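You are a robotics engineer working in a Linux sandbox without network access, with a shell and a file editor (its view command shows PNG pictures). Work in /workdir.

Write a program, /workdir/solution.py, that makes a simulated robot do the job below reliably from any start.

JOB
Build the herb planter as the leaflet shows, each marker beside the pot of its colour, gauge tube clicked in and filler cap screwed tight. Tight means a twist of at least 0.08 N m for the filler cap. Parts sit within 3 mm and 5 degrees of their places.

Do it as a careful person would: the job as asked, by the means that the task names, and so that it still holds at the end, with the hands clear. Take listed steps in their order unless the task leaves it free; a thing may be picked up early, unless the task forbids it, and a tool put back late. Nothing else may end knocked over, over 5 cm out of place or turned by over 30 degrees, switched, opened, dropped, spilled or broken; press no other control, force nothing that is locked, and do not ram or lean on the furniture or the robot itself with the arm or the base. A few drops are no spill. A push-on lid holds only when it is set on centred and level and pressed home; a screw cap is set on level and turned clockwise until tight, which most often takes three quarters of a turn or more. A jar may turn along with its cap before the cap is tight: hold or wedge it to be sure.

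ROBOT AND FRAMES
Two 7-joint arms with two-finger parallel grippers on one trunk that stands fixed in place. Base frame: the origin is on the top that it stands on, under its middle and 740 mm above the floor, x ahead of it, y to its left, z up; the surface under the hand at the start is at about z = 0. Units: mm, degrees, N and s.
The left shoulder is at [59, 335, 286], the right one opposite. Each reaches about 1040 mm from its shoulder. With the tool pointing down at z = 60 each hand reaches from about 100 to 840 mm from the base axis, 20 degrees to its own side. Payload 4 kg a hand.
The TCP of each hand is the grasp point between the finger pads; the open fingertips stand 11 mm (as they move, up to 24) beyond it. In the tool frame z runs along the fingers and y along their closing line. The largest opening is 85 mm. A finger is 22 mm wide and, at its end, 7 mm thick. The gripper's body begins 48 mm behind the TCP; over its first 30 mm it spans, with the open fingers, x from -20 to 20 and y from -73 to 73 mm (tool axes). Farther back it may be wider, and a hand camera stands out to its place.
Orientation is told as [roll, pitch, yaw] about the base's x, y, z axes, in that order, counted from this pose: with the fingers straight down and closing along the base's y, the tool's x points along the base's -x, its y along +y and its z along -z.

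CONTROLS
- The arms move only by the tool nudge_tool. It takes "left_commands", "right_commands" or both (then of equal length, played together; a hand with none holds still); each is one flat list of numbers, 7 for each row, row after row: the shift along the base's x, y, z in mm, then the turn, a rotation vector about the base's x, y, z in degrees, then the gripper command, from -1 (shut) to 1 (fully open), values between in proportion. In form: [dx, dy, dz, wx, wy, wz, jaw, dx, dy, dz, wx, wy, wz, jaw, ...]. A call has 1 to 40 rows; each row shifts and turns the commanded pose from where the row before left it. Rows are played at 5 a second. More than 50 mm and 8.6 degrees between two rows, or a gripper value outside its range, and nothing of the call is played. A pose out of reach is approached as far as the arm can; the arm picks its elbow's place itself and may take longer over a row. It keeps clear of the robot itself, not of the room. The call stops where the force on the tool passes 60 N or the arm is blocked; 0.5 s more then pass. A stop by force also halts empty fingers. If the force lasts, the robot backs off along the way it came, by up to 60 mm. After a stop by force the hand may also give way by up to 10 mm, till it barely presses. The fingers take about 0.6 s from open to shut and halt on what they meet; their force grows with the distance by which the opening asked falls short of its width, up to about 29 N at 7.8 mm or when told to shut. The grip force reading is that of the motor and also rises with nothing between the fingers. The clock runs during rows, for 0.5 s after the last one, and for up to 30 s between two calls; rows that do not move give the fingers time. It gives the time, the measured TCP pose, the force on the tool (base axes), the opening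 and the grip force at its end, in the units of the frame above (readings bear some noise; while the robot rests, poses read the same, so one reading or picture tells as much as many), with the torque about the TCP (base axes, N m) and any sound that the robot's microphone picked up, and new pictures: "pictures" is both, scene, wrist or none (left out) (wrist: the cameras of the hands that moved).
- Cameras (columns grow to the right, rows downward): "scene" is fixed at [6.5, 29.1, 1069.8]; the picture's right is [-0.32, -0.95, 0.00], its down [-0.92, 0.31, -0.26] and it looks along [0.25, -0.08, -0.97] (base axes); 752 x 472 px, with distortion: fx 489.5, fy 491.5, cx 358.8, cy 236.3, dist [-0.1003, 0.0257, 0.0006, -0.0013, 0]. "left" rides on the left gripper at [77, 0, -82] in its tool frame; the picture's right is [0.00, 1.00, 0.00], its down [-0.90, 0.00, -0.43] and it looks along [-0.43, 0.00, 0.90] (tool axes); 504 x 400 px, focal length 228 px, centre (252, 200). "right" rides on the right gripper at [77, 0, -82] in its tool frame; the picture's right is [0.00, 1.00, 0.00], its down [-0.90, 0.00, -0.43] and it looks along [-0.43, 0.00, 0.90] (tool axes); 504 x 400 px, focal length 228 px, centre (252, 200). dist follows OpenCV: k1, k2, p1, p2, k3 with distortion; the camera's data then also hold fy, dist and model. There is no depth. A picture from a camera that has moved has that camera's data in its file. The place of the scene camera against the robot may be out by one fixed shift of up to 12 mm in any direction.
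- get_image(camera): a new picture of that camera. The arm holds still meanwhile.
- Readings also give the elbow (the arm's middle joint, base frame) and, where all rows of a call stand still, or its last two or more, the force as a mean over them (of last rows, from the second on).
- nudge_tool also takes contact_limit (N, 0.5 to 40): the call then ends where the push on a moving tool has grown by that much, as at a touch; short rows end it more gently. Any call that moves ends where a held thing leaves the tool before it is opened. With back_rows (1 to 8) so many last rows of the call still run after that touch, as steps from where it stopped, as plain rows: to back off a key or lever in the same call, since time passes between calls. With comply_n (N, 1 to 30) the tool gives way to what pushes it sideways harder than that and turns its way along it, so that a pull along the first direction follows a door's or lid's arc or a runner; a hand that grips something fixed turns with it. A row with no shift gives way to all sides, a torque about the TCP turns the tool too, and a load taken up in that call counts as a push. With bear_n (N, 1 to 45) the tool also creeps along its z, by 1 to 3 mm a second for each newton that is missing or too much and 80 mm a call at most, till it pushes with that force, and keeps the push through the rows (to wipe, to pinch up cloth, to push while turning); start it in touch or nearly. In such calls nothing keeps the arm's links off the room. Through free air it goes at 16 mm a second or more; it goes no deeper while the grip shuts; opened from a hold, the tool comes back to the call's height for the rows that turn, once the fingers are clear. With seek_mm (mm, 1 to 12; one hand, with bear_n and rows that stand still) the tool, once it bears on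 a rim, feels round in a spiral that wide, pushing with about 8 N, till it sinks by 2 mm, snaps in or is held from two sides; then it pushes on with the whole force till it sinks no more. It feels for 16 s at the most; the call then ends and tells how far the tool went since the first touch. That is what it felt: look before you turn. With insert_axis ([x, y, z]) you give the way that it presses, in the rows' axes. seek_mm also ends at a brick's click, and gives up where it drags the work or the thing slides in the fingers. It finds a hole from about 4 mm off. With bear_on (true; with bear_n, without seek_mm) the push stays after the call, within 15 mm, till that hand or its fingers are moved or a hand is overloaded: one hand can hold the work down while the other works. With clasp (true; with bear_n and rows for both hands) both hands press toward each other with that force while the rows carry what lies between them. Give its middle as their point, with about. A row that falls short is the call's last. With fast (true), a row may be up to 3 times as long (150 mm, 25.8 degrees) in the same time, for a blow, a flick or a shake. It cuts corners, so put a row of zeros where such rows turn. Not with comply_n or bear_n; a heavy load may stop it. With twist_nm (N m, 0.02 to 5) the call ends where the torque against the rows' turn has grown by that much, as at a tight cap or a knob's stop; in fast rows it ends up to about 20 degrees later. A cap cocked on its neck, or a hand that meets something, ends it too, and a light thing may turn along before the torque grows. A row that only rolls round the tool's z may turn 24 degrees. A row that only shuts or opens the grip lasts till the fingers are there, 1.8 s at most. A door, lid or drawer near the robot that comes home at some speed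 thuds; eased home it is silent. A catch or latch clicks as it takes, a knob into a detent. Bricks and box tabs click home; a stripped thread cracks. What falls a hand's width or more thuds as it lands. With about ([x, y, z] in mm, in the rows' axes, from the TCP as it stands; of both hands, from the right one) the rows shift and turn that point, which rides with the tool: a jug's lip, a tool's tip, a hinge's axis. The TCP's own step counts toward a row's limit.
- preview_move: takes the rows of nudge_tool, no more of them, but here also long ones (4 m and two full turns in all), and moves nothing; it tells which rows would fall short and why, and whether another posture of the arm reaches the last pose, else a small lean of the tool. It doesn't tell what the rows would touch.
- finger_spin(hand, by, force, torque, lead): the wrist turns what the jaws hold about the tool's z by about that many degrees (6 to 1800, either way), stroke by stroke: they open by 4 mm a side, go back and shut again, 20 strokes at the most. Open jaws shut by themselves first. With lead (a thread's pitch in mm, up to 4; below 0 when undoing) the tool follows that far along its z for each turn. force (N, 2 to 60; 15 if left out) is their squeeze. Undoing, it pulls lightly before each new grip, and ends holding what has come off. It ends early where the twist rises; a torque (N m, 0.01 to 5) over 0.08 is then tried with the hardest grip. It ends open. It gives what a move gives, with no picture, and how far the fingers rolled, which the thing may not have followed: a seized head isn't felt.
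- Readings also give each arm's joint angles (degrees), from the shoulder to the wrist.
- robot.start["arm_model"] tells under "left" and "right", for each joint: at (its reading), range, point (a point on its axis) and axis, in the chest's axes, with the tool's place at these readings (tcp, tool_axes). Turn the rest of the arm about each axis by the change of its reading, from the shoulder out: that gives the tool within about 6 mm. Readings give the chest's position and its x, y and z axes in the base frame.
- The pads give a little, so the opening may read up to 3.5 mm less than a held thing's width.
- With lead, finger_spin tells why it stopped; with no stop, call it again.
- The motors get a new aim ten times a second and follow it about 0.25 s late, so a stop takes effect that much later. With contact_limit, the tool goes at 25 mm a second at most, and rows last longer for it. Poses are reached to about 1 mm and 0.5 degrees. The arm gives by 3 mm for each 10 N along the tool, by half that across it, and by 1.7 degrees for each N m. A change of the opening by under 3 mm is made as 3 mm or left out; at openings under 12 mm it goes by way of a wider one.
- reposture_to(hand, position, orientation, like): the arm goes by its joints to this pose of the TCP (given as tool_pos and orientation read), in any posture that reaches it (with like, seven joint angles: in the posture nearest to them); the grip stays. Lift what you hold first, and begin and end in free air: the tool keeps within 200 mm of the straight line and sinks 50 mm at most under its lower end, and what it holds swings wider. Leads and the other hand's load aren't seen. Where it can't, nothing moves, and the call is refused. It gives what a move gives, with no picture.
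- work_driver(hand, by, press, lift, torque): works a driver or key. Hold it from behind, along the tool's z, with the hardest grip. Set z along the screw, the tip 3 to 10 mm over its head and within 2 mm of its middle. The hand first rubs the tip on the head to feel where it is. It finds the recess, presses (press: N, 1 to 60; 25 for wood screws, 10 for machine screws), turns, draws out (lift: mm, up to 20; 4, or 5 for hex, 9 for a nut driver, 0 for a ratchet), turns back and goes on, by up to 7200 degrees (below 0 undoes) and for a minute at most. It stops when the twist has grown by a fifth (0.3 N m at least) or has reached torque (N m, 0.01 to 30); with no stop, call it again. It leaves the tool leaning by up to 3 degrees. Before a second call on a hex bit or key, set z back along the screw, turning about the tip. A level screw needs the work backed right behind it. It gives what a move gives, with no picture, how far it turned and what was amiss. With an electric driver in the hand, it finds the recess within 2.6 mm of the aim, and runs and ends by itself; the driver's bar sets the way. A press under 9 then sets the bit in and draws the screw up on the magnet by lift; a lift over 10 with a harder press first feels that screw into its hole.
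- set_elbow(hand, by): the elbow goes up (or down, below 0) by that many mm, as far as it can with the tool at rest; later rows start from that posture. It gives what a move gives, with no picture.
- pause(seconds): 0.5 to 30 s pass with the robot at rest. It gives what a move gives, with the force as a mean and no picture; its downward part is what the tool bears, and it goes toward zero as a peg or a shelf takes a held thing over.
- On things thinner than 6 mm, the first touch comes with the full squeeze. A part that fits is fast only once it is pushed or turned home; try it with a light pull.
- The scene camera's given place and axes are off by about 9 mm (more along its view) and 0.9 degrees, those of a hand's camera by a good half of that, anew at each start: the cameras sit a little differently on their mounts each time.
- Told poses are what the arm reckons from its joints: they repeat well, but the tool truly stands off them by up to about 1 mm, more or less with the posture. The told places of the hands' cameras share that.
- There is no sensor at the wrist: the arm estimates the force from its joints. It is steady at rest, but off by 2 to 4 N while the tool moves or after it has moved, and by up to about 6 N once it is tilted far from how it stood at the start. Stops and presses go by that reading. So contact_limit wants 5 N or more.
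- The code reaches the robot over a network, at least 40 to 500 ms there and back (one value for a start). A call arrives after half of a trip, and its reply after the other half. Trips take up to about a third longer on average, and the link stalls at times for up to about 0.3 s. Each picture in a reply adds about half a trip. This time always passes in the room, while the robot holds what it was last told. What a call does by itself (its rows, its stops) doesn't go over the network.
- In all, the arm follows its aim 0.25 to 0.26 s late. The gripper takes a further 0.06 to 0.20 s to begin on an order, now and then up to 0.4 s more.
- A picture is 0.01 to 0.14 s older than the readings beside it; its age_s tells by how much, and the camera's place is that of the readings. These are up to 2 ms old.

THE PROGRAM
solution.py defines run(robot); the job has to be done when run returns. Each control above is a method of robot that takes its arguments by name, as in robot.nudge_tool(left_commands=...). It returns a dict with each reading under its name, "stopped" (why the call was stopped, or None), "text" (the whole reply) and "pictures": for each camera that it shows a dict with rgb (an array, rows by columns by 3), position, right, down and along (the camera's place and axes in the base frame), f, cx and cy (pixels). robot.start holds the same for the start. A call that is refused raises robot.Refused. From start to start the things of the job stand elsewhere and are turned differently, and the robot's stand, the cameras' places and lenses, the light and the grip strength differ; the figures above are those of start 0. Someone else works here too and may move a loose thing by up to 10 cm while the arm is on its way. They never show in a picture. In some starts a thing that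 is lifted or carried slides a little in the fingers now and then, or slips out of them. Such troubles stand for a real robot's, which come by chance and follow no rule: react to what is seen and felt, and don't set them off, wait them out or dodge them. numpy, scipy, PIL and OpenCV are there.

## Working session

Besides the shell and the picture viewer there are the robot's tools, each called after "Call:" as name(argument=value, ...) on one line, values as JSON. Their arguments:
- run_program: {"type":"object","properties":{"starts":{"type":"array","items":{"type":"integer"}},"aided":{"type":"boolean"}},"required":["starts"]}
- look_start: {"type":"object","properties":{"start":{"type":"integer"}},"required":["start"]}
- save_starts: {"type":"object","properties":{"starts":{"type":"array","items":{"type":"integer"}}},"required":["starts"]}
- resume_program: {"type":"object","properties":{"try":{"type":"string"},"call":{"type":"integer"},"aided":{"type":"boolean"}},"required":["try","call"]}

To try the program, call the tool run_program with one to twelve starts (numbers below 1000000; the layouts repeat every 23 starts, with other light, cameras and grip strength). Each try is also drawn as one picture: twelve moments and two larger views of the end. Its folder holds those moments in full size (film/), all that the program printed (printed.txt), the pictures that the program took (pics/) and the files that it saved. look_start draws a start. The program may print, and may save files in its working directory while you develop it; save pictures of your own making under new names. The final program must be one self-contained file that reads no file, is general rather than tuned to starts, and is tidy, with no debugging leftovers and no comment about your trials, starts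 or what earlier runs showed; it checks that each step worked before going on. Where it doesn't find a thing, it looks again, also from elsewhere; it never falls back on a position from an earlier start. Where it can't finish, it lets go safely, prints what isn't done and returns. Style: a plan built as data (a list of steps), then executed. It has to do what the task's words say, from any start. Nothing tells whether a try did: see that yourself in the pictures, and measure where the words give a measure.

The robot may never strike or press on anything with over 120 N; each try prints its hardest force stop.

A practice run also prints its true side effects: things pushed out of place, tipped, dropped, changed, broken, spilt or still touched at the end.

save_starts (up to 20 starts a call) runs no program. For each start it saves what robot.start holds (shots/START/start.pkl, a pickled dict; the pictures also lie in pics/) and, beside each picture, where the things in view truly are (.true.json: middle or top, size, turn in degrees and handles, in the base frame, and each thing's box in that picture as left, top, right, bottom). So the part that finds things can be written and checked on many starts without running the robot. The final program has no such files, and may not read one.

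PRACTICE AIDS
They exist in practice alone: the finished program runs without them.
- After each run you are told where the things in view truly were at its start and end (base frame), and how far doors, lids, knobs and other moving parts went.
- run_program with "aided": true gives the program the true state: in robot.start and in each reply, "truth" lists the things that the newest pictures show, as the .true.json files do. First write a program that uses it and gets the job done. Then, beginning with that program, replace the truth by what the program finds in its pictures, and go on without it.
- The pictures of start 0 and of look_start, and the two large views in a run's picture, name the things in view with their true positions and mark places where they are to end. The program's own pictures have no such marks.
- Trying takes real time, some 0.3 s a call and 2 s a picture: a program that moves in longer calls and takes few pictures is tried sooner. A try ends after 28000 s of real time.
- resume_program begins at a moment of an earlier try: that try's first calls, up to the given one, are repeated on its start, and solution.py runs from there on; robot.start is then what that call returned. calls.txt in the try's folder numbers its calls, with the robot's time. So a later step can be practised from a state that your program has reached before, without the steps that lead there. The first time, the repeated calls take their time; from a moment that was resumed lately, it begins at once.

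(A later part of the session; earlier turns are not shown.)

```bash
cd /workdir && cat src/50_room.py src/55_table.py src/60_bench.py
```

```text
# ---------------------------------------------------------------- the room and ways through it

CELL, MAP_CORNER, MAP_CELLS = 2.0, vec(-400, -1200), (750, 1200)
WALL, ARMS_APART = 3000.0, 110.0
RISES = (0, 20, 40, 60, 80, 110, 150, 210, 280)
DETOURS = ((), (0.5,), (0, 1))      # at which shares of a swing the arm passes its stretched posture


class Relief:
    """How high things stand over each spot of the table."""

    def __init__(self, table, placed_shapes, least=0.0):
        self.heights = np.full(MAP_CELLS, least, np.float32)
        self.grown = {}
        for lump in Shape().cone(0, 400, 52, at=(60, 330)).cone(0, 400, 52, at=(60, -330)).box(0, WALL, 190, 40, (-210, 0)).lumps():
            self.add(lump)
        self.heights[:, :self.cells(table(vec(0, -600, 0)))[1]] = WALL
        self.heights[:self.cells(vec(-200, 0))[0]] = WALL
        self.heights[self.cells(table(vec(420, 0, 0)))[0]:] = np.maximum(self.heights[-1], 230)
        for shape, pose in placed_shapes:
            for lump in shape.lumps():
                self.add(pose(lump))

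    @staticmethod
    def cells(points):
        index = np.clip(np.rint((points[..., :2] - MAP_CORNER) / CELL), 0, np.subtract(MAP_CELLS, 1)).astype(int)
        return index[..., 0], index[..., 1]

    def add(self, lump):
        rows, columns = self.cells(lump)
        patch = self.heights[rows.min():rows.max() + 1, columns.min():columns.max() + 1]
        inside = np.zeros(patch.shape, np.uint8)
        cv2.fillConvexPoly(inside, cv2.convexHull(np.int32(np.c_[columns - columns.min(), rows - rows.min()])), 1)
        np.maximum(patch, inside * np.float32(lump[:, 2].max()), out=patch)

    def headroom(self, points, margin):
        """How far each point is above all that stands within margin of it."""
        if margin not in self.grown:
            reach = int(round(margin / CELL))
            square = round(0.36 * reach)
            grown = cv2.dilate(self.heights, np.ones((2 * square + 1,) * 2, np.uint8))
            self.grown[margin] = cv2.dilate(grown, cv2.getStructuringElement(cv2.MORPH_CROSS, (3, 3)), iterations=reach - square)
        return points[..., 2] - self.grown[margin][self.cells(points)]


def bones(arm, joints):
    """Points along the arm from the shoulder to the fingers; it is about 50 mm thick round them."""
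    elbow, wrist, tool = arm.forward(joints)
    chain = [arm.shoulder, elbow, wrist, tool(vec(0, 0, -120))]
    t = np.linspace(0, 1, 9)[:, None]
    hand = tool([[70, 0, -100], [0, 30, -60], [0, -30, -60], [0, 0, -20]])
    return np.vstack([a + t * (b - a) for a, b in zip(chain, chain[1:])] + [hand])


class Mover:
    """Takes the hands from place to place, clear of the things on the table and of each other."""

    def __init__(self, robot):
        self.robot = robot
        self.arms = [Arm(robot, name) for name in ("right", "left")]

    def other(self, arm):
        return self.arms[arm is self.arms[0]]

    def leeway(self, arm, joints, relief, other_joints=PARKED):
        """How much nearer the arm might come to the other one; below 0 where it meets that or anything else.

        The more cramped its posture is, the farther the arm may swivel its elbow of its own accord.
        """
        own = bones(arm, joints)
        elbow, wrist = own[8] - arm.shoulder, own[17] - arm.shoulder
        swivelled = [arm.shoulder + turn(unit(wrist) * way * (10 + 50 * min(cramp(joints), 1))) @ elbow for way in (-1, 1)]
        if relief.headroom(own[12:27], 52).min() < 52 or relief.headroom(np.vstack([own[4:12], swivelled]), 70).min() < -400:
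            return -1.0
        return np.linalg.norm(own[:, None] - bones(self.other(arm), other_joints), axis=2).min() - ARMS_APART

    def is_free(self, arm, joints, relief, load=()):
        tool = arm.forward(joints)[2]
        points = np.vstack([hand_points(round(arm.width))[::3], *load])
        return relief.headroom(tool(points), 14).min() > 15 and self.leeway(arm, joints, relief, self.other(arm).joints) > 0

    def way_is_free(self, arm, postures, relief, load):
        for start, end in zip(postures, postures[1:]):
            steps = np.linspace(start, end, int(np.abs((end - start) * vec(1, 1, 1, 1, .5, .7, .3)).max() / 2) + 3)
            if not all(self.is_free(arm, joints, relief, load) for joints in steps[1:]):
                return False
        return True

    def swing(self, arm, target, depth=0):
        """Go by the joints; a way that the robot refuses is taken in halves, and at last in straight pieces."""
        try:
            arm.swing(target)
        except self.robot.Refused:
            log("   refused", arm.joints, arm.inverse(target), target.p)  #dbg
            if depth == 2:
                return arm.move(target)
            self.swing(arm, arm.forward((arm.joints + arm.inverse(target)[0]) / 2)[2], depth + 1)
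            self.swing(arm, target, depth + 1)

    def travel(self, arm, target, relief, load=()):
        """Go up as far as needed, across, and down to target. load holds points of what the hand carries."""
        near = np.linalg.norm((target.p - arm.aim.p)[:2]) < 160 and likeness(target, arm.aim) > 2.9
        for shares, (up, down) in itertools.product(DETOURS, sorted(itertools.product(RISES, repeat=2), key=sum)):
            start, end = arm.aim.raised(up), target.raised(down)
            (first, first_strain), (last, strain) = arm.inverse(start) if up else (arm.joints, 0), arm.inverse(end)
            detour = [STRETCHED + (first + share * (last - first)) * vec(1, 0, 0, 0, 0, 0, 1) for share in shares]
            if (max(first_strain, strain) < 1.3 and self.is_free(arm, first, relief, load) and self.is_free(arm, last, relief, load)
                    and self.way_is_free(arm, [first, *detour, last], relief, load)):
                if near and not detour:
                    return arm.move(*[start] * (up > 0), *[end] * (down > 0), target, picture=True)
                if up:
                    arm.move(start)
                for pose in [arm.forward(joints)[2] for joints in detour] + [end]:
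                    self.swing(arm, pose)
                return arm.move(target, picture=True) if down else None
        raise Trouble(f"the {arm.name} arm has no free way")

    def viewpoint(self, arm, spot, distance, relief, dislike, slant):
        """The easiest pose from which the hand's camera looks down on spot at about this slant, if there is one."""
        options = []
        for yaw, pitch in itertools.product(range(0, 360, 15), (10, -5, 25, -20, 40)):
            R = tool_pose((0, 0, 0), yaw, pitch).R
            pose = Pose(R, spot - R @ (distance * turn([0, -10, 0])[:, 2] + arm.mount.p))
            joints, strain = arm.inverse(pose)
            if strain < 0.9:
                cost = 2 * strain + abs(abs(pitch - 10) - slant) / 25 + np.abs(joints - arm.joints).max() / 300 + dislike(yaw)
                options.append((cost, pose, joints))
        for _, pose, joints in sorted(options, key=lambda option: option[0]):
            if relief.headroom(pose(hand_points(85)), 28).min() > 22 and self.leeway(arm, joints, relief) > 25:
                return pose
        return None


def find_furniture(views):
    """The table and the leaflet that stands on it, from pictures that overlook them."""
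    shifts = grid(300, 360, -400, 400, 8)
    table = Pose(p=shifts[edge_scores(TABLE, Pose(), shifts, views, 16).argmax()])
    table, _ = refine(TABLE, table, views, (20, 20, 0, 0, 0, 0))
    shifts = grid(100, 300, -200, 200, 8) + table.p
    leaning = [Pose(turn([0, 0, yaw]) @ turn([0, 30, 0])) for yaw in range(-8, 9, 2)]
    scores = np.array([edge_scores(LEAFLET, pose, shifts, views, 12) for pose in leaning])
    which, where = np.unravel_index(scores.argmax(), scores.shape)
    leaflet, _ = refine(LEAFLET, leaning[which].shifted(shifts[where]), views, (20, 20, 0, 0, 0, 3))
    return table, leaflet


# ---------------------------------------------------------------- what stands where

TALLEST_PART = 85.0


@dataclass(eq=False)
class Thing:
    kind: Kind
    colour: str
    place: Pose = None          # in the base frame, or in its host's; None while it is held or not yet seen
    host: "Thing" = None
    built: bool = False

    @property
    def pose(self):
        return self.place if self.host is None else self.host.pose @ self.place

    def __str__(self):
        return f"{self.colour} {self.kind.name}" if self.colour in POT_HOLES else self.kind.name


class Bench(Mover):
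    """Knows the things on the table, and looks for them."""

    def __init__(self, robot, things):
        super().__init__(robot)
        self.things = things
        self.table = self.leaflet = self.hold = None
        self.ghosts = []        # kinds and places where a close look found nothing
        self.failures = []      # arms and tool poses with which something went wrong
        self.fell_at = None     # where the hand was when it lost the part now in work
        self.attempt = None     # the arm and the tool pose now being tried

    def shapes(self, *left_out):
        known = [thing for thing in self.things if thing.place is not None and thing not in left_out]
        return [(LEAFLET, self.leaflet), (STAND, Pose())] + [(thing.kind.shape, thing.pose) for thing in known]

    def parts_of(self, host):
        return [thing for thing in self.things if thing.host is host]

    def relief(self, *left_out):
        return Relief(self.table, self.shapes(*left_out))

    def skyline(self):
        """The relief for ways across the table, on which a part may stand anywhere."""
        return Relief(self.table, self.shapes(), TALLEST_PART)

    def load(self, arm):
        return self.hold.load if self.hold and self.hold.arm is arm else ()

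    def look(self, arm):
        return View(arm, arm.picture())

    def arm_for(self, spot):
        """The hand that is best placed to look at a spot."""
        return min(self.arms, key=lambda arm: (bool(self.load(arm)), abs(np.linalg.norm((spot - arm.shoulder)[:2]) - 450)))

    def take_turn(self, arm):
        """Get the other arm out of this one's way."""
        other = self.other(arm)
        if np.abs(other.joints - PARKED).max() > 8:
            self.travel(other, other.forward(PARKED)[2], self.skyline(), self.load(other))

    def visit(self, arm, spot, distance, dislike, slant=0):
        """Views of spot from above: one, or none where the arm cannot get there."""
        relief = self.skyline()
        pose = self.viewpoint(arm, spot, distance, relief, dislike, slant)
        if pose is None:
            return []
        try:
            self.take_turn(arm)
            self.travel(arm, pose, relief, self.load(arm))
        except Trouble as trouble:  #dbg:except Trouble:
            log("   visit:", trouble)  #dbg
            return []
        mark(arm, "visit")  #dbg
        return [self.look(arm)]

    def sweep(self, stagger=1):
        """Views of the whole table."""
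        stations = [self.table(vec(5 + 80 * stagger * (-1) ** i, y, 0)) for i, y in enumerate(range(-480, 481, 120))]
        views = []
        for arm in self.arms:
            for spot in sorted((spot for spot in stations if (spot[1] > 0) == (arm.side > 0)), key=lambda spot: -abs(spot[1])):
                views += self.visit(arm, spot, 330, lambda yaw: abs(wrap(yaw - 90, 180)) / 30)
        return views

    def look_round(self, arm, stations, slant=0):
        """Views from as many sides as there are stations, each a spot and the distance to keep from it."""
        views, used = [], []
        for spot, distance in stations:
            views += self.visit(arm, spot, distance, lambda yaw: sum(max(0, 85 - abs(wrap(yaw - other))) for other in used) / 10, slant)
            used.append(heading(arm.aim.R[:, 1]) - 90)
        return views

    def circle_round(self, arm, pose):
        """Views of a large thing from four sides and from near and far."""
        stations = ((190, 50), (290, -50), (190, -50), (240, 50))
        return self.look_round(arm, [(pose(vec(aside, 0, 30)), distance) for distance, aside in stations])

    def places(self, thing, region=None, floor=None):
        """Spots where a thing may rest: on the floor of another thing or on the table, within a circle or anywhere."""
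        if floor:
            spots = floor.pose(grid(-108, 108, -82, 82, thing.kind.step) + UP * (DECK_TOP if floor.kind is DECK else TANK_FLOOR))
        else:
            spots = self.table(grid(-395, 395, -590, 590, thing.kind.step)) + UP * (thing.built and thing.pose.p[2])
        return spots if region is None else spots[np.linalg.norm((spots - region[0])[:, :2], axis=1) < region[1]]

    def credit(self, kind, pose):
        """How far a sighting at this pose is to be believed."""
        return 0.7 ** sum(kind is other and np.linalg.norm(pose(kind.pivot) - spot) < 15 for other, spot in self.ghosts)

    def blockers(self, group, floor=None):
        """The shapes that may hide like things, which may well stand in a rack or on the given floor."""
        racks = [thing for thing in self.things if thing.kind in (FLOAT_RACK, MARKER_RACK)]
        return self.shapes(*group, *self.parts_of(group[0]), *racks * (group[0] not in racks), *self.things[:2] * bool(floor))

    def sightings(self, group, views, lying, region=None, floor=None):
        """Poses at which like things show in what the other things leave free of the pictures, each with its score."""
        kind, colour, others = group[0].kind, group[0].colour, self.blockers(group, floor)
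        clear, places = [view.without(others) for view in views], self.places(group[0], region, floor)
        furniture = Relief(self.table, [(LEAFLET, self.leaflet)])
        found = [fitted(kind, colour, pose, views, others) for way in ((0, 0), *lying) * bool(len(places))
                 for pose in candidates(kind, colour, clear, turned_poses(kind, *way), places, len(group))]
        return [(score * self.credit(kind, pose), pose) for score, pose in found
                if furniture.headroom(pose(on_axis(0, kind.core)), 0).min() > -12]

    def gather(self, things, views):
        """Look for things all over the table in the pictures; gives those that were not surely seen."""
        doubtful = []
        for (kind, _), group in itertools.groupby(things, lambda thing: (thing.kind, thing.colour)):
            group = list(group)
            found = distinct(kind, self.sightings(group, views, kind.lying[:kind in (TUBE, MARKER)]))
            if kind.lying and sum(score > kind.sure for score, _ in found) < len(group):
                found = distinct(kind, self.sightings(group, views, kind.lying))
            for view in views:
                view.cache.clear()
            log("   gather", group[0], ' | '.join('%.2f %s %.0f %.0f' % (s, p.p, p.yaw, p.tilt) for s, p in found[:len(group) + 1]))  #dbg
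            for thing, (score, pose) in zip(group, found + [(0, None)] * len(group)):
                if score > kind.sure or (thing.place is None and score > 0.6 * kind.sure):
                    thing.place = pose
                if score <= kind.sure:
                    doubtful.append(thing)
        return doubtful

    def weighed(self, thing, sightings, views):
        """Sightings, marked down where they leave colour unexplained, hang in the air or are sunk into something."""
        kind, weighed = thing.kind, []
        solids = Relief(self.table, [(other.kind.shape, other.pose) for other in self.things[:4] if other.place is not None])
        supports, cores = self.relief(thing), np.array([pose(kind.pivot) for _, pose in sightings])
        shares = np.array([explained(kind, thing.colour, pose, views) for _, pose in sightings])
        for (score, pose), core, share in zip(sightings, cores, shares):
            lies, skin = pose.tilt > 8, pose(kind.skin)
            odd = supports.headroom(skin, 0).min() > 8 or (lies and solids.headroom(skin, 0).min() < -12)
            score *= (share / shares[np.linalg.norm(cores - core, axis=1) < 60].max()) ** 2
            weighed.append((score * (1 - 0.5 * odd) * (0.7 if lies and kind is WICK else 1), pose))
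        return weighed

    def best_sighting(self, thing, views, region):
        """The likeliest pose of a thing that may have come to rest in any way, with its score."""
        kind, colour, (tank, deck) = thing.kind, thing.colour, self.things[:2]
        floors = (None, deck if deck.built else tank)[:1 + bool(kind.grips and kind is not DECK)]
        found = [entry for floor in floors for entry in self.sightings([thing], views, kind.lying, region, floor)]
        if kind.lying:
            alike = self.shapes(thing, *[other for other in self.things if other.colour != colour])[2:]
            own, others = [view.without(alike) for view in views], self.blockers([thing])
            loose = [pose for _, pose in sorted(found, key=RATING, reverse=True)[:5]]
            if kind.slender:
                places = np.vstack([self.places(thing, region) + UP * z for z in range(3, 62, 3)])
                loose += candidates(kind, colour, own, propped_poses(kind), places, 2, 0.6)
            found += [(0.88 * score * self.credit(kind, pose), pose)
                      for score, pose in (fitted(kind, colour, pose, views, others, free=True) for pose in loose) if pose.tilt > 12]
            found = self.weighed(thing, sorted(found, key=RATING)[-16:], own)
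        for view in views:
            view.cache.clear()
        self.seen = sorted(found, key=RATING, reverse=True)  #dbg
        log("   sighted", thing, len(views), ' | '.join('%.2f %s %.0f %.0f' % (s, p(kind.pivot), p.yaw, p.tilt) for s, p in self.seen[:3]))  #dbg
        return max(found, key=RATING, default=(0, None))

    def locate(self, thing, views, near):
        """Place a thing where the pictures show it near a point; tells if they do."""
        score, pose = self.best_sighting(thing, views, (near, 60))
        if score <= min(thing.kind.sure, thing.kind.plain):
            return False
        thing.place = pose
        snap("hunt_%s" % thing, views, [(thing.kind.shape, thing.pose)])  #dbg
        return True

    def look_closely(self, thing, near):
        """Look at a spot from all sides for a thing, and see whether the parts beside it still stand; tells if it is there."""
        views = self.look_round(self.arm_for(near), [(near, 235 + np.ptp(thing.kind.hull[:, 0]) / 4)] * 4, 25)
        if len(views) < 2 or not self.locate(thing, views, near):
            return False
        for other in self.things:
            if (other.kind.lying and other is not thing and not other.built and other.place is not None
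                    and np.linalg.norm(other.pose.p - near) < 90 and edge_share(other.kind.shape, other.pose, views, self.shapes(other)) < 0.2):
                self.locate(other, views, other.pose.p)
        return True

    def hunt(self, thing, around):
        """Look for a thing near a point, then all over the table, and make sure of it from close by; tells if it was seen."""
        kind, spot, views = thing.kind, around * (1, 1, 0), []
        for stagger in (0, 0, 1, -1):
            views += self.sweep(stagger) if stagger else self.look_round(self.arm_for(spot), [(spot, 330)] * 3, 15 * (not views))
            score, pose = self.best_sighting(thing, views, None if stagger else (spot, 240))
            if score > 0.6 * kind.sure:
                if self.look_closely(thing, pose(kind.pivot)):
                    return True
                self.ghosts.append((kind, pose(kind.pivot)))
        return False

    def survey(self):
        """Find the furniture, the cameras' true seats and all the things."""
        for arm in self.arms:
            arm.move(arm.aim.raised(max(0, 330 - arm.aim.p[2])))
        for arm in self.arms:
            self.swing(arm, arm.forward(OVERLOOKING)[2])
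        for arm in self.arms: mark(arm, "park")  #dbg
        overview = [self.look(arm) for arm in self.arms]
        self.table, self.leaflet = find_furniture(overview)
        views = self.sweep()
        spots = self.table(grid(-250, 150, -550, 550, 10))
        for arm in self.arms:
            arm.tint = np.median(np.vstack([sample(view.chroma, view.project(spots)[None])[0][view.shows(spots)]
                                            for view in overview + views if view.arm is arm]), 0)
        tank = self.things[0]
        if self.gather([tank], views):
            views += self.sweep(-1)
            if self.gather([tank], views):
                raise Trouble("the tank was not found")
        for arm in self.arms[::-1]:
            views += self.circle_round(arm, tank.pose)
        own = {arm: [view for view in views if view.arm is arm] for arm in self.arms}
        for arm in self.arms:
            tank.place = seat_roughly(arm, TANK, tank.pose, own[arm])
            tank.place, = seat_finely(arm, [(TANK.shape, tank.pose)], own[arm], (4, 3, 3, 2, 2, 1.5))
            log("  seat", arm.name, seat(arm), arm.tint)  #dbg
        large = [thing for thing in self.things if thing.kind in (TANK, DECK, POT, CAP)]
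        unseen = self.gather(large, views)
        for arm in self.arms:
            seat_finely(arm, [(thing.kind.shape, upright(*thing.pose.p[:2], 0, thing.pose.yaw)) for thing in large
                              if thing not in unseen and thing.pose.tilt < 30], own[arm], (4, 3, 3, 2, 2, 2, 1.5, 1.5))
            log("  seat", arm.name, seat(arm))  #dbg
        doubtful = self.gather([thing for thing in self.things if thing in unseen or thing not in large], views)
        if doubtful:
            self.gather(doubtful, views + self.sweep(-1))
        snap("survey", views, self.shapes()[2:], 1)  #dbg
```

```bash
cd /workdir && cat src/65_grasp.py src/80_plan.py src/90_run.py src/dbg.py src/x_run.py src/x_drop.py
```

```text
# ---------------------------------------------------------------- choosing how to hold things

FINGER_HALF, PAD_DEPTH = 11.0, 8.0
CLEARANCES = ((12, 0), (8, 0.2), (6, 0.5), (4, 1.2), (2, 3), (0, 6))    # room beside the fingers in mm, and its cost
WIDE, NARROW = 20.0, 9.0                                        # by how much the fingers open round a part
STEEPEST_LEAN = 50.0


@dataclass
class Hold:
    arm: Arm
    thing: Thing
    inside: Pose                # the thing's pose in the tool's frame
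    width: float
    opening: float
    seen: Pose = None           # that pose as the hand's camera makes it out
    level: bool = True          # whether the thing stood upright when it was taken
    troubles: int = 0

    @property
    def narrowest(self):
        """The least opening that the fingers read while they have the thing."""
        return max(self.width - 4, 1.5)

    def tool_for(self, pose):
        """The tool's pose that gives the thing this one; over a lying thing the fingertips keep off the table."""
        tool = pose @ self.inside.inv()
        lowest = min(tool(hand_points(round(self.width + gap)))[:, 2].min() for gap in (0, NARROW))
        return tool.raised(max(0, 1.2 - lowest) * (pose.tilt > 30))

    def set_downs(self, rest):
        """The poses in which the thing has its axis and its place as in rest while the fingers close level."""
        kind, (x, y, z), way = self.thing.kind, self.inside.R[:, 2], heading(rest.R[:, 2])
        erect = -heading((-z, -x))      # the tool's lean at which the thing stands upright
        if abs(y) > 0.7:
            turns = [(way - 90 * np.sign(y), 0)] * int(abs(rest.tilt - 90) < 30)
        elif rest.tilt > 30:
            turns = [(way, erect + rest.tilt), (way + 180, erect - rest.tilt)]
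        else:
            turns = [(yaw, erect) for yaw in range(0, 360, 20)]
        return [kind.grounded(tool_pose((0, 0, 0), yaw, lean).R @ self.inside.R).shifted(rest(kind.pivot) * (1, 1, 0))
                for yaw, lean in turns if abs(wrap(lean)) < STEEPEST_LEAN]

    @property
    def load(self):
        return [self.inside(lump) for lump in self.thing.kind.shape.lumps()]


def spins(kind, pose):
    """The poses in which a part looks as it does in this one."""
    return [pose @ upright(0, 0, 0, yaw) for yaw in np.arange(0, 360, kind.period or 15)]


def rests(kind, spot, tilt, roll=0):
    """Poses in which a part may stand or lie on a spot."""
    return [kind.resting(yaw, tilt, roll).shifted(spot) for yaw in range(0, 360 if tilt else 1, 30)]


def standing_grasps(kind, pose):
    for grip in kind.grips:
        for lean, offset in itertools.product(grip.leans, grip.offsets):
            R = tool_pose((0, 0, 0), 0, lean).R
            pad = vec(offset, 0, grip.at + FINGER_HALF * abs(R[0, 2]) - PAD_DEPTH * R[2, 2])
            local = Pose(R, pad - R[:, 2] * (fingertip(grip.width) - PAD_DEPTH))
            tools = [pose @ upright(0, 0, 0, yaw + 90 * (grip.across == 0)) @ local for yaw in range(0, 360, 180 if kind.period else 15)]
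            for alike in [[tool] for tool in tools] if kind.period else [tools]:
                yield alike, grip.width, grip.cost + abs(lean) / 20 + abs(offset) / 20


def lying_grasps(kind, pose):
    floor, skin = pose(kind.hull)[:, 2].min(), pose(kind.skin)
    level = [unit(np.cross(pose.R[:, 2], UP))] if pose.tilt < 165 else [pose.R @ turn(UP * a)[0] for a in range(0, 180, 30)]
    for grip in kind.lying_grips:
        lines = level if grip.across is None else [pose.R[:, grip.across]]
        for line, side, lean in itertools.product(lines, (1, -1), range(-60, 61, 10)):
            if abs(line[2]) > 0.35 or (grip.across == 2 and abs(lean) > 20):
                continue
            x = unit(np.cross(UP, side * line))
            R = np.column_stack([x, side * line, np.cross(x, side * line)]) @ turn([0, lean, 0])
            tips = pose(UP * grip.at) + R[:, 2] * PAD_DEPTH
            tips[2] = max(tips[2], floor * (floor > 3) + 1.5 + FINGER_HALF * abs(R[2, 0]) + grip.width / 2 * abs(R[2, 1]))
            local = (skin - tips) @ R
            between = local[(np.abs(local[:, 0]) < FINGER_HALF + 0.5) & (local[:, 2] < 0), 1]
            if len(between) and abs(np.ptp(between) - grip.width) < 1.5:
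                yield [Pose(R, tips - R[:, 2] * fingertip(grip.width))], grip.width, grip.cost + (lean / 90) ** 2 + 3 * abs(line[2])


def grasps(kind, pose):
    """Tool poses that take a part as it rests, in groups that hold it alike, each with its width and its cost."""
    return (standing_grasps if pose.tilt < 30 else lying_grasps)(kind, pose)


def overhead(tool, points):
    """The tool raised so far that these points of it are above any loose part."""
    return tool.raised(max(80, TALLEST_PART + 25 - tool(points)[:, 2].min()))


class Planner(Bench):
    """Finds the arm and the grasp that suit both ends of a part's way."""

    def rate(self, arm, tool, width, opening, relief):
        """The cost of holding the tool at this pose and of coming down to it; inf if that cannot be done."""
        joints, strain = arm.inverse(tool)
        if strain > 1:
            return np.inf
        hand = np.vstack([hand_points(round(width)), hand_points(round(opening))])
        above = overhead(tool, hand)
        joints_above, strain_above = arm.inverse(above)
        leeway = min(self.leeway(arm, joints, relief), self.leeway(arm, joints_above, relief))
        if strain_above > 1.15 or leeway < 2 or relief.headroom(above(hand), 14).min() < -10:
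            return np.inf
        fingers, body = tool(hand[hand[:, 2] > -35]), tool(hand[hand[:, 2] <= -35])
        for margin, cost in CLEARANCES:
            if relief.headroom(fingers, margin).min() > 0.5 and relief.headroom(body, margin + 6).min() > 6:
                cost += 2 * sum(arm is other and likeness(tool, pose) > 2.97 and np.linalg.norm(tool.p - pose.p) < 15
                                for other, pose in self.failures)
                return cost + 2 * strain + max(0, 2.5 - leeway / 16) + np.abs(joints - arm.joints).max() / 600
        return np.inf

    def best_goal(self, hold, goals, relief, dislike=lambda tool: 0):
        """The cost of the easiest goal to set a held part down at, and its number."""
        options = [(np.inf, 0)]
        for which, goal in enumerate(goals):
            lean = angle_between(goal.R @ hold.inside.R[2], -UP) / STEEPEST_LEAN
            if lean <= 1:
                tool = hold.tool_for(goal)
                options.append((self.rate(hold.arm, tool, hold.width, hold.width + NARROW, relief) + dislike(tool) + lean ** 2, which))
        return min(options)

    def holds(self, thing, pose, relief):
        """The ways to pick a thing up from a pose, each with its cost, the best first."""
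        found = []
        for arm, (tools, width, cost) in itertools.product(self.arms, grasps(thing.kind, pose)):
            cost += 0.3 * (np.abs(arm.joints - PARKED).max() < 8)
            options = [(self.rate(arm, tool, width, width + gap, relief) + 0.4 * (gap == NARROW), width + gap, tool)
                       for tool in tools for gap in (WIDE, NARROW)]
            extra, opening, tool = min(options, key=lambda option: option[0])
            if extra < np.inf:
                found.append((cost + extra, Hold(arm, thing, tool.inv() @ pose, width, opening, level=pose.tilt < 30)))
        return sorted(found, key=lambda entry: entry[0])

    def choose(self, holds, goals_of, relief, limit=np.inf):
        """The best of the holds for taking its thing to one of its goals, with its cost, if that is under the limit."""
        best = limit, None
        for cost, hold in holds:
            if cost < best[0]:
                best = min(best, (cost + self.best_goal(hold, goals_of(hold), relief)[0], hold), key=RATING)
        return best if best[1] else (np.inf, None)

    def free_spots(self, relief, near):
        """Spots on the table with room all round, the roomiest and nearest first."""
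        spots = self.table(grid(-240, 240, -480, 480, 30))
        room = sum(relief.headroom(spots, margin) > -1 for margin in (56, 76, 96))
        chosen = []
        for i in np.argsort(np.linalg.norm((spots - near)[:, :2], axis=1) - 250 * room):
            if room[i] and all(np.linalg.norm(spots[i] - other) > 70 for other in chosen):
                chosen.append(spots[i])
        return chosen[:12]

    def onward(self, thing, rest, goals, relief):
        """The cost of taking a thing on from where it is set down: to one of the goals, or first onto its foot."""
        holds, standing = self.holds(thing, rest, relief), thing.kind.resting(0).shifted(rest.p * (1, 1, 0))
        if rest.tilt < 30 or thing.kind is TUBE:
            cost = self.choose(holds, lambda hold: goals, relief)[0]
            if rest.tilt < 30 or cost < np.inf:
                return cost
        if rest.tilt > 2 * STEEPEST_LEAN + 10:
            return 6 + min((cost for cost, _ in holds), default=np.inf)
        return 2 + self.choose(holds, lambda hold: hold.set_downs(standing), relief)[0]

    def stopover(self, thing, holds, goals, relief):
        """The cost, the hold and the pose on the table with which a thing goes on best: standing if it can, else lying."""
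        kind, best, spots = thing.kind, (np.inf, None, None), self.free_spots(relief, thing.pose.p)
        for way in [(0, 0)] + [way for way in kind.lying if 30 < thing.pose.tilt and way[0] < max(thing.pose.tilt - 20, 100)]:
            for spot in spots:
                for rest in rests(kind, spot, *way):
                    cost, hold = self.choose(holds, lambda hold: hold.set_downs(rest), relief, best[0] - 2)
                    if hold:
                        cost += abs((hold.set_downs(rest)[0](kind.pivot) - rest(kind.pivot))[2]) / 4
                        best = min(best, (cost + self.onward(thing, rest, goals, relief), hold, rest), key=RATING)
                if best[0] < holds[0][0] + 3 + 2 * bool(way[0]):
                    return best
        return best

    def route(self, thing, goals):
        """How to hold a thing, and where to set it down first if it goes to the goals better from there."""
        relief = self.relief(thing)
        holds = self.holds(thing, thing.pose, relief)
        if not holds:
            raise Lost(thing, thing.pose.p)
        cost, hold = self.choose(holds, lambda hold: goals, relief)
        best = cost + 6 * (thing.pose.tilt > 30 and thing.kind is not TUBE), hold, None     # a fallen part is rather stood up first
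        log("   direct cost %.2f" % cost)  #dbg
        if not hold or (thing.pose.tilt > 30 and best[0] > 4.5):
            best = min(best, self.stopover(thing, holds, goals, relief), key=RATING)
            if best[2]: log("   stopover cost %.2f" % best[0], best[2].p, "yaw %.0f tilt %.0f" % (best[2].yaw, best[2].tilt))  #dbg
        if not best[1]:
            raise Trouble(f"no grasp takes the {thing} to its place")
        return best[1:]

    def drag_route(self, thing):
        """The arm, the pose of its shut fingers on top of a hemmed-in thing, and the shift that gets it into the open."""
        relief, skin, core = self.relief(thing), thing.pose(thing.kind.skin), thing.pose(thing.kind.pivot)
        top = max(skin[np.linalg.norm((skin - core)[:, :2], axis=1) < 18], key=lambda point: point[2] - np.linalg.norm(point - core) / 3)
        best = np.inf, None, None, None
        for angle in range(0, 360, 30):
            shift = 40 * turn(UP * angle)[:, 0]
            blocked = max(np.mean(relief.headroom(skin + shift * share, 0) < -3) for share in (0.5, 1, 1.5))
            ease = min((cost for cost, _ in self.holds(thing, thing.pose.shifted(shift), relief)), default=12) + 100 * blocked
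            ease += 20 * (np.abs(self.table.inv()(core + 3 * shift)[:2]) > (380, 580)).any()
            for arm, yaw, lean in itertools.product(self.arms, range(0, 360, 30), (0, 20) if ease < best[0] else ()):
                R = tool_pose((0, 0, 0), yaw, lean).R
                tool = Pose(R, top + UP * 4 - R[:, 2] * fingertip(0))
                cost = ease + lean / 20 + self.rate(arm, tool, 0, 0, relief) + self.rate(arm, tool.shifted(shift), 0, 0, relief)
                best = min(best, (cost, arm, tool, shift), key=RATING)
        if not best[1]:
            raise Trouble(f"the {thing} is out of the fingers' reach")
        return best[1:]

    def vantage(self, arm, tool, spot, relief, load=()):
        """A pose turned as tool from which the camera sees spot past the fingers, from a little aside."""
        above = overhead(tool, np.vstack([hand_points(round(arm.width)), *load]))
        for ray in ((0, 0, 1), (-0.3, 0, 1), (-0.3, 0.35, 1), (-0.3, -0.35, 1), (-0.5, 0.5, 1), (-0.5, -0.5, 1), (-0.45, 0, 1)):
            sight = tool.R @ unit(vec(*ray))
            for distance in range(130, 300, 15) if 15 < angle_between(sight, -UP) < 57 else ():
                pose = Pose(tool.R, spot - distance * sight - tool.R @ arm.mount.p)
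                joints, strain = arm.inverse(pose)
                onward = [joints, arm.inverse(Pose(tool.R, (*tool.p[:2], max(pose.p[2], above.p[2]))))[0]]
                if (strain < 1.1 and self.leeway(arm, joints, relief) > 25 and self.is_free(arm, joints, relief, load)
                        and self.way_is_free(arm, onward, relief, load)):
                    return pose
        return above


# ---------------------------------------------------------------- the job

@dataclass
class Step:
    part: Thing
    host: Thing
    seat: Pose                  # where the part ends, in the host's frame
    slack: float = 3.0          # how far above its seat the part may come to rest when it is lowered
    finish: str = ""
    placed: bool = False

    @property
    def goal(self):
        return self.host.pose @ self.seat


def make_plan():
    """The leaflet's steps in their order, in stages, and all the things on the table, the easiest to see first."""
    tank, deck = Thing(TANK, "pale"), Thing(DECK, "pale")
    inside = [Step(Thing(WICK, "felt"), tank, upright(*at, TANK_FLOOR), 8) for at in POT_HOLES.values()]
    inside += [Step(Thing(FLOAT, "red"), tank, upright(*GAUGE_HOLE, TANK_FLOOR), 8)]
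    cover = [Step(deck, tank, upright(0, 0, TANK_RIM - DECK_LIP))]
    on_top = [Step(Thing(CAP, "blue"), deck, upright(*FILLER_NECK, DECK_TOP), 8, "screw"),
              Step(Thing(TUBE, "pale"), deck, upright(*GAUGE_HOLE, DECK_TOP - 6.5), 5, "click")]
    on_top += [Step(Thing(POT, colour), deck, upright(*at, DECK_TOP - 27.8), 6) for colour, at in POT_HOLES.items()]
    on_top += [Step(Thing(DOME, "pale"), deck, upright(*at, DECK_TOP + 12), 3.5) for at in POT_HOLES.values()]
    on_top += [Step(Thing(MARKER, colour), deck, upright(*at, DECK_TOP - 15), 6) for colour, at in MARKER_HOLES.items()]
    things = [tank, Thing(FLOAT_RACK, "wood"), Thing(MARKER_RACK, "wood")] + [step.part for step in inside + cover + on_top]
    order = [TANK, DECK, FLOAT_RACK, MARKER_RACK, POT, CAP, FLOAT, DOME, TUBE, MARKER, WICK]
    return [inside, cover, on_top], sorted(things, key=lambda thing: order.index(thing.kind))


def run(robot):
    stages, things = make_plan()
    builder = Builder(robot, things)
    try:
        builder.survey()
        for steps in stages:
            for step in steps:
                builder.carry_out(step)
            if len(steps) > 1:
                builder.inspect(steps)
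    except (Trouble, robot.Refused) as trouble:
        print(f"Giving up: {trouble}.")
    try:
        if builder.table:
            builder.leave()
    except (Trouble, robot.Refused) as trouble:
        print(f"The hands could not be parked: {trouble}.")
    undone = [str(step.part) for steps in stages for step in steps if not step.part.built]
    print(f"Not done: {', '.join(undone)}." if undone else "The planter is built.")


import builtins, json, time, traceback, pickle
LOG = open('log.txt', 'w')
np.set_printoptions(precision=1, suppress=True, linewidth=200, legacy='1.25')
def log(*a): builtins.print(*a, file=LOG, flush=True)
META = open('meta.jsonl', 'w')
JOINTS = open('joints.jsonl', 'w')
def mark(arm, label):
    p = arm.picture()
    META.write(json.dumps(dict(label=label, hand=arm.name, pos=[float(x) for x in p['position']], width=arm.width, t=arm.reply['t'], seat=seat(arm).tolist(), n=arm.robot.n, truth=arm.robot.truth if label.startswith('drop') else None), default=lambda o: np.asarray(o).tolist()) + '\n'); META.flush()
def seat(arm):
    d = MOUNT.inv() @ arm.mount; return np.r_[d.p, rotvec_of(d.R)]
def six(a, b):
    """pose b in the frame of a"""
    d = a.inv() @ b; return np.r_[d.p, rotvec_of(d.R)]
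SNAPS = [0]
T0, WATCHDOG = time.time(), 3000
def snap(label, views, items, k=2, blockers=()):
    for v in views:
        im = np.clip(255 * (v.rgb / 255.) ** .7, 0, 255).astype(np.uint8)
        im = cv2.resize(im, None, fx=k, fy=k, interpolation=cv2.INTER_CUBIC)
        for i, (shape, pose) in enumerate(items):
            P, n = seen_outline(shape, pose, v, blockers); P = P[P[:, 2] > 20]; P = P[v.is_clear(P)]
            for p in v.pixels(P):
                cv2.circle(im, tuple(np.int32(((p + .5) * k - .5) * 8)), 3 * k, (255, 0, 0) if i == 0 else (0, 255, 255), -1, cv2.LINE_AA, 3)
        SNAPS[0] += 1
        cv2.imwrite('ov%03d_%s.jpg' % (SNAPS[0], label.replace(' ', '')), im[:, :, ::-1], [1, 88])
class Counted:
    """counts calls and keeps the truths that were told"""
    def __init__(s, robot): s.r = robot; s.n = 0; s.start = robot.start; s.Refused = robot.Refused; s.t = robot.start['t']; s.truth = []; s.sounds = []
    def __getattr__(s, name):
        f = getattr(s.r, name)
        def call(**k):
            s.n += 1
            if s.n > 1100 or time.time() - T0 > WATCHDOG: log('WATCHDOG', s.n, time.time() - T0); raise SystemExit
            r = f(**k); s.t = r.get('t', s.t)
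            if r.get('truth'): s.truth = r['truth']
            if 'right_elbow' in r: JOINTS.write(json.dumps([s.n, name, s.t] + [[float(x) for x in r[h + '_' + w]] for h in ('right', 'left') for w in ('joint angles', 'elbow')]) + '\n'); JOINTS.flush()
            odd = [l for l in r.get('text', '').split('\n') if not l.startswith(('left_', 'right_', 'chest', 't:', 'truth', 'right joints', 'left joints', 'taken', 'head pan')) and l.strip()]
            if odd: log('      [%d %s t=%.0f] %s' % (s.n, name, s.t, ' | '.join(odd).replace("the force on the tool changed by as much as was asked; the commanded pose now lies on the row's line, as far along as the tool got", 'TOUCH')[:230]))
            return r
        return call
def told_truth(robot, near, frame=Pose()):
    for t in robot.truth:
        if np.hypot(*(vec(*t['centre'])[:2] - near[:2])) < 25: log('      truth', t['name'], frame.inv()(t['centre']), round(wrap(t['yaw'] - frame.yaw)), t.get('tilt'))
def inject(b, hold): pass


def state_of(b):
    return dict(table=(b.table.R, b.table.p), leaflet=(b.leaflet.R, b.leaflet.p), n=b.robot.n,
                arms=[(a.mount.R, a.mount.p, a.tint, a.opening) for a in b.arms],
                things=[(None if t.place is None else (t.place.R, t.place.p), b.things.index(t.host) if t.host else None, t.built) for t in b.things])
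def restore(b, s):
    b.table, b.leaflet = Pose(*s['table']), Pose(*s['leaflet']); b.robot.n = s['n']
    for a, (R, p, tint, op) in zip(b.arms, s['arms']): a.mount, a.tint, a.calibrated, a.opening = Pose(R, p), tint, True, op
    for t, (pl, host, built) in zip(b.things, s['things']):
        t.place, t.host, t.built = None if pl is None else Pose(*pl), None if host is None else b.things[host], built
    tank, deck = b.things[:2]
    if deck.built and tank.host is None: tank.host, tank.place = deck, upright(0, 0, TANK_RIM - DECK_LIP).inv()
ATTEMPTS = 4
def run(robot):
    import signal
    try: signal.alarm(WATCHDOG + 120)
    except Exception: pass
    robot = Counted(robot)
    stages, things = make_plan(); steps = sum(stages, [])
    b = Builder(robot, things)
    if RESUME: restore(b, pickle.load(open('/workdir/runs/%s/state%02d.pkl' % RESUME, 'rb')))
    else: b.survey()
    for i, step in enumerate(steps):
        if step.part.built: step.placed = True; continue
        pickle.dump(state_of(b), open('state%02d.pkl' % i, 'wb'))
        if LAST < 0: log('SURVEYED', robot.n, robot.t, 'cpu %.0f real %.0f' % (time.process_time(), time.time() - T0)); return
        log('STEP', i, step.part, 'call', robot.n, 't %.0f cpu %.0f real %.0f' % (robot.t, time.process_time(), time.time() - T0))
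        try:
            b.carry_out(step, ATTEMPTS)
            if i in (4, 19): log('INSPECT'); b.inspect([s for s in stages[2 * (i > 4)] if s.part.built])
        except Trouble as e:
            log('GIVEN UP', e)
            if step.part.kind is DECK: return
            try:
                if b.hold: b.put_away()
            except Trouble as e: log('STUCK', e); return
        if i == LAST: break
    b.leave()
    log('END', robot.n, robot.t)


def state_of(b):
    return dict(table=(b.table.R, b.table.p), leaflet=(b.leaflet.R, b.leaflet.p), n=b.robot.n,
                arms=[(a.mount.R, a.mount.p, a.tint, a.opening) for a in b.arms],
                things=[(None if t.place is None else (t.place.R, t.place.p), b.things.index(t.host) if t.host else None, t.built) for t in b.things])
def restore(b, s):
    b.table, b.leaflet = Pose(*s['table']), Pose(*s['leaflet']); b.robot.n = s['n']
    for a, (R, p, tint, op) in zip(b.arms, s['arms']): a.mount, a.tint, a.calibrated, a.opening = Pose(R, p), tint, True, op
    for t, (pl, host, built) in zip(b.things, s['things']):
        t.place, t.host, t.built = None if pl is None else Pose(*pl), None if host is None else b.things[host], built
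WATCHDOG = 2300
def run(robot):
    import signal
    try: signal.alarm(WATCHDOG + 120)
    except Exception: pass
    robot = Counted(robot)
    stages, things = make_plan(); steps = sum(stages, [])
    b = Builder(robot, things)
    if RESUME: restore(b, pickle.load(open('/workdir/runs/%s/state%02d.pkl' % RESUME, 'rb')))
    else: b.survey()
    pickle.dump(state_of(b), open('state00.pkl', 'wb'))
    rng = np.random.default_rng(int(abs(things[0].pose.p[0]) * 1000))
    for n, i in enumerate([16, 8, 12, 0, 4, 17, 9, 13, 7, 18, 6, 1, 10, 14, 19, 5]):
        step = steps[i]; thing = step.part
        if time.time() - T0 > 1900: break
        log('STEP', i, thing, 'call', robot.n, 't %.0f cpu %.0f real %.0f' % (robot.t, time.process_time(), time.time() - T0))
        try:
            if thing.place is None: continue
            hold, _ = b.route(thing, spins(thing.kind, step.host.pose @ step.seat) if i < 6 else spins(thing.kind, things[0].pose @ steps[5].seat @ step.seat))
            was = thing.pose
            b.grasp(hold); arm = hold.arm
            h = rng.uniform(25, 115); spin = np.r_[rng.normal(size=2) * rng.choice([1, 8, 12]), 0]
            top = arm.aim.raised(h)
            top = Pose(turn(spin) @ top.R, top.p) if h > 45 else top
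            arm.move(arm.aim.raised(24), step=8)
            arm.move(top)
            arm.opening = hold.width + 14
            drift = np.r_[rng.normal(size=2) * rng.choice([2, 15]), 50]
            arm.play(arm.path([top.shifted(drift)], 12), hold=3)
            b.hold = None; arm.aim = arm.told()
            arm.grip(0)
            spot, used = arm.told().p * (1, 1, 0), []
            log('   dropped from %.0f' % h, spin, drift, arm.reply.get('heard'))
            pickle.dump(dict(state_of(b), index=things.index(thing), spot=spot, was=(was.R, was.p)), open('drop%02d.pkl' % n, 'wb'))
            arm = b.arm_for(spot)
            for distance in (300, 230, 300, 230):
                if b.visit(arm, spot, distance, lambda yaw: sum(max(0, 120 - abs(wrap(yaw - other))) for other in used) / 20): mark(arm, 'drop%02d' % n)
                used.append(heading(arm.aim.R[:, 1]) - 90)
            for t in robot.truth:
                if t['name'].split()[-1] == thing.kind.name.split()[-1] and (thing.colour not in POT_HOLES or thing.colour in t['name']) and np.hypot(*(vec(*t['centre']) - spot)[:2]) < 250:
                    log('   rests', t['name'], vec(*t['centre']) - spot, 'tilt', t.get('tilt'), 'yaw', t['yaw'], t.get('foot_top_z'))
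        except (Trouble, robot.Refused) as e:
            log('GIVEN UP', e)
            if b.hold: b.hold.arm.grip(b.hold.width + 14); b.hold = None
    log('END', robot.n, robot.t)
```

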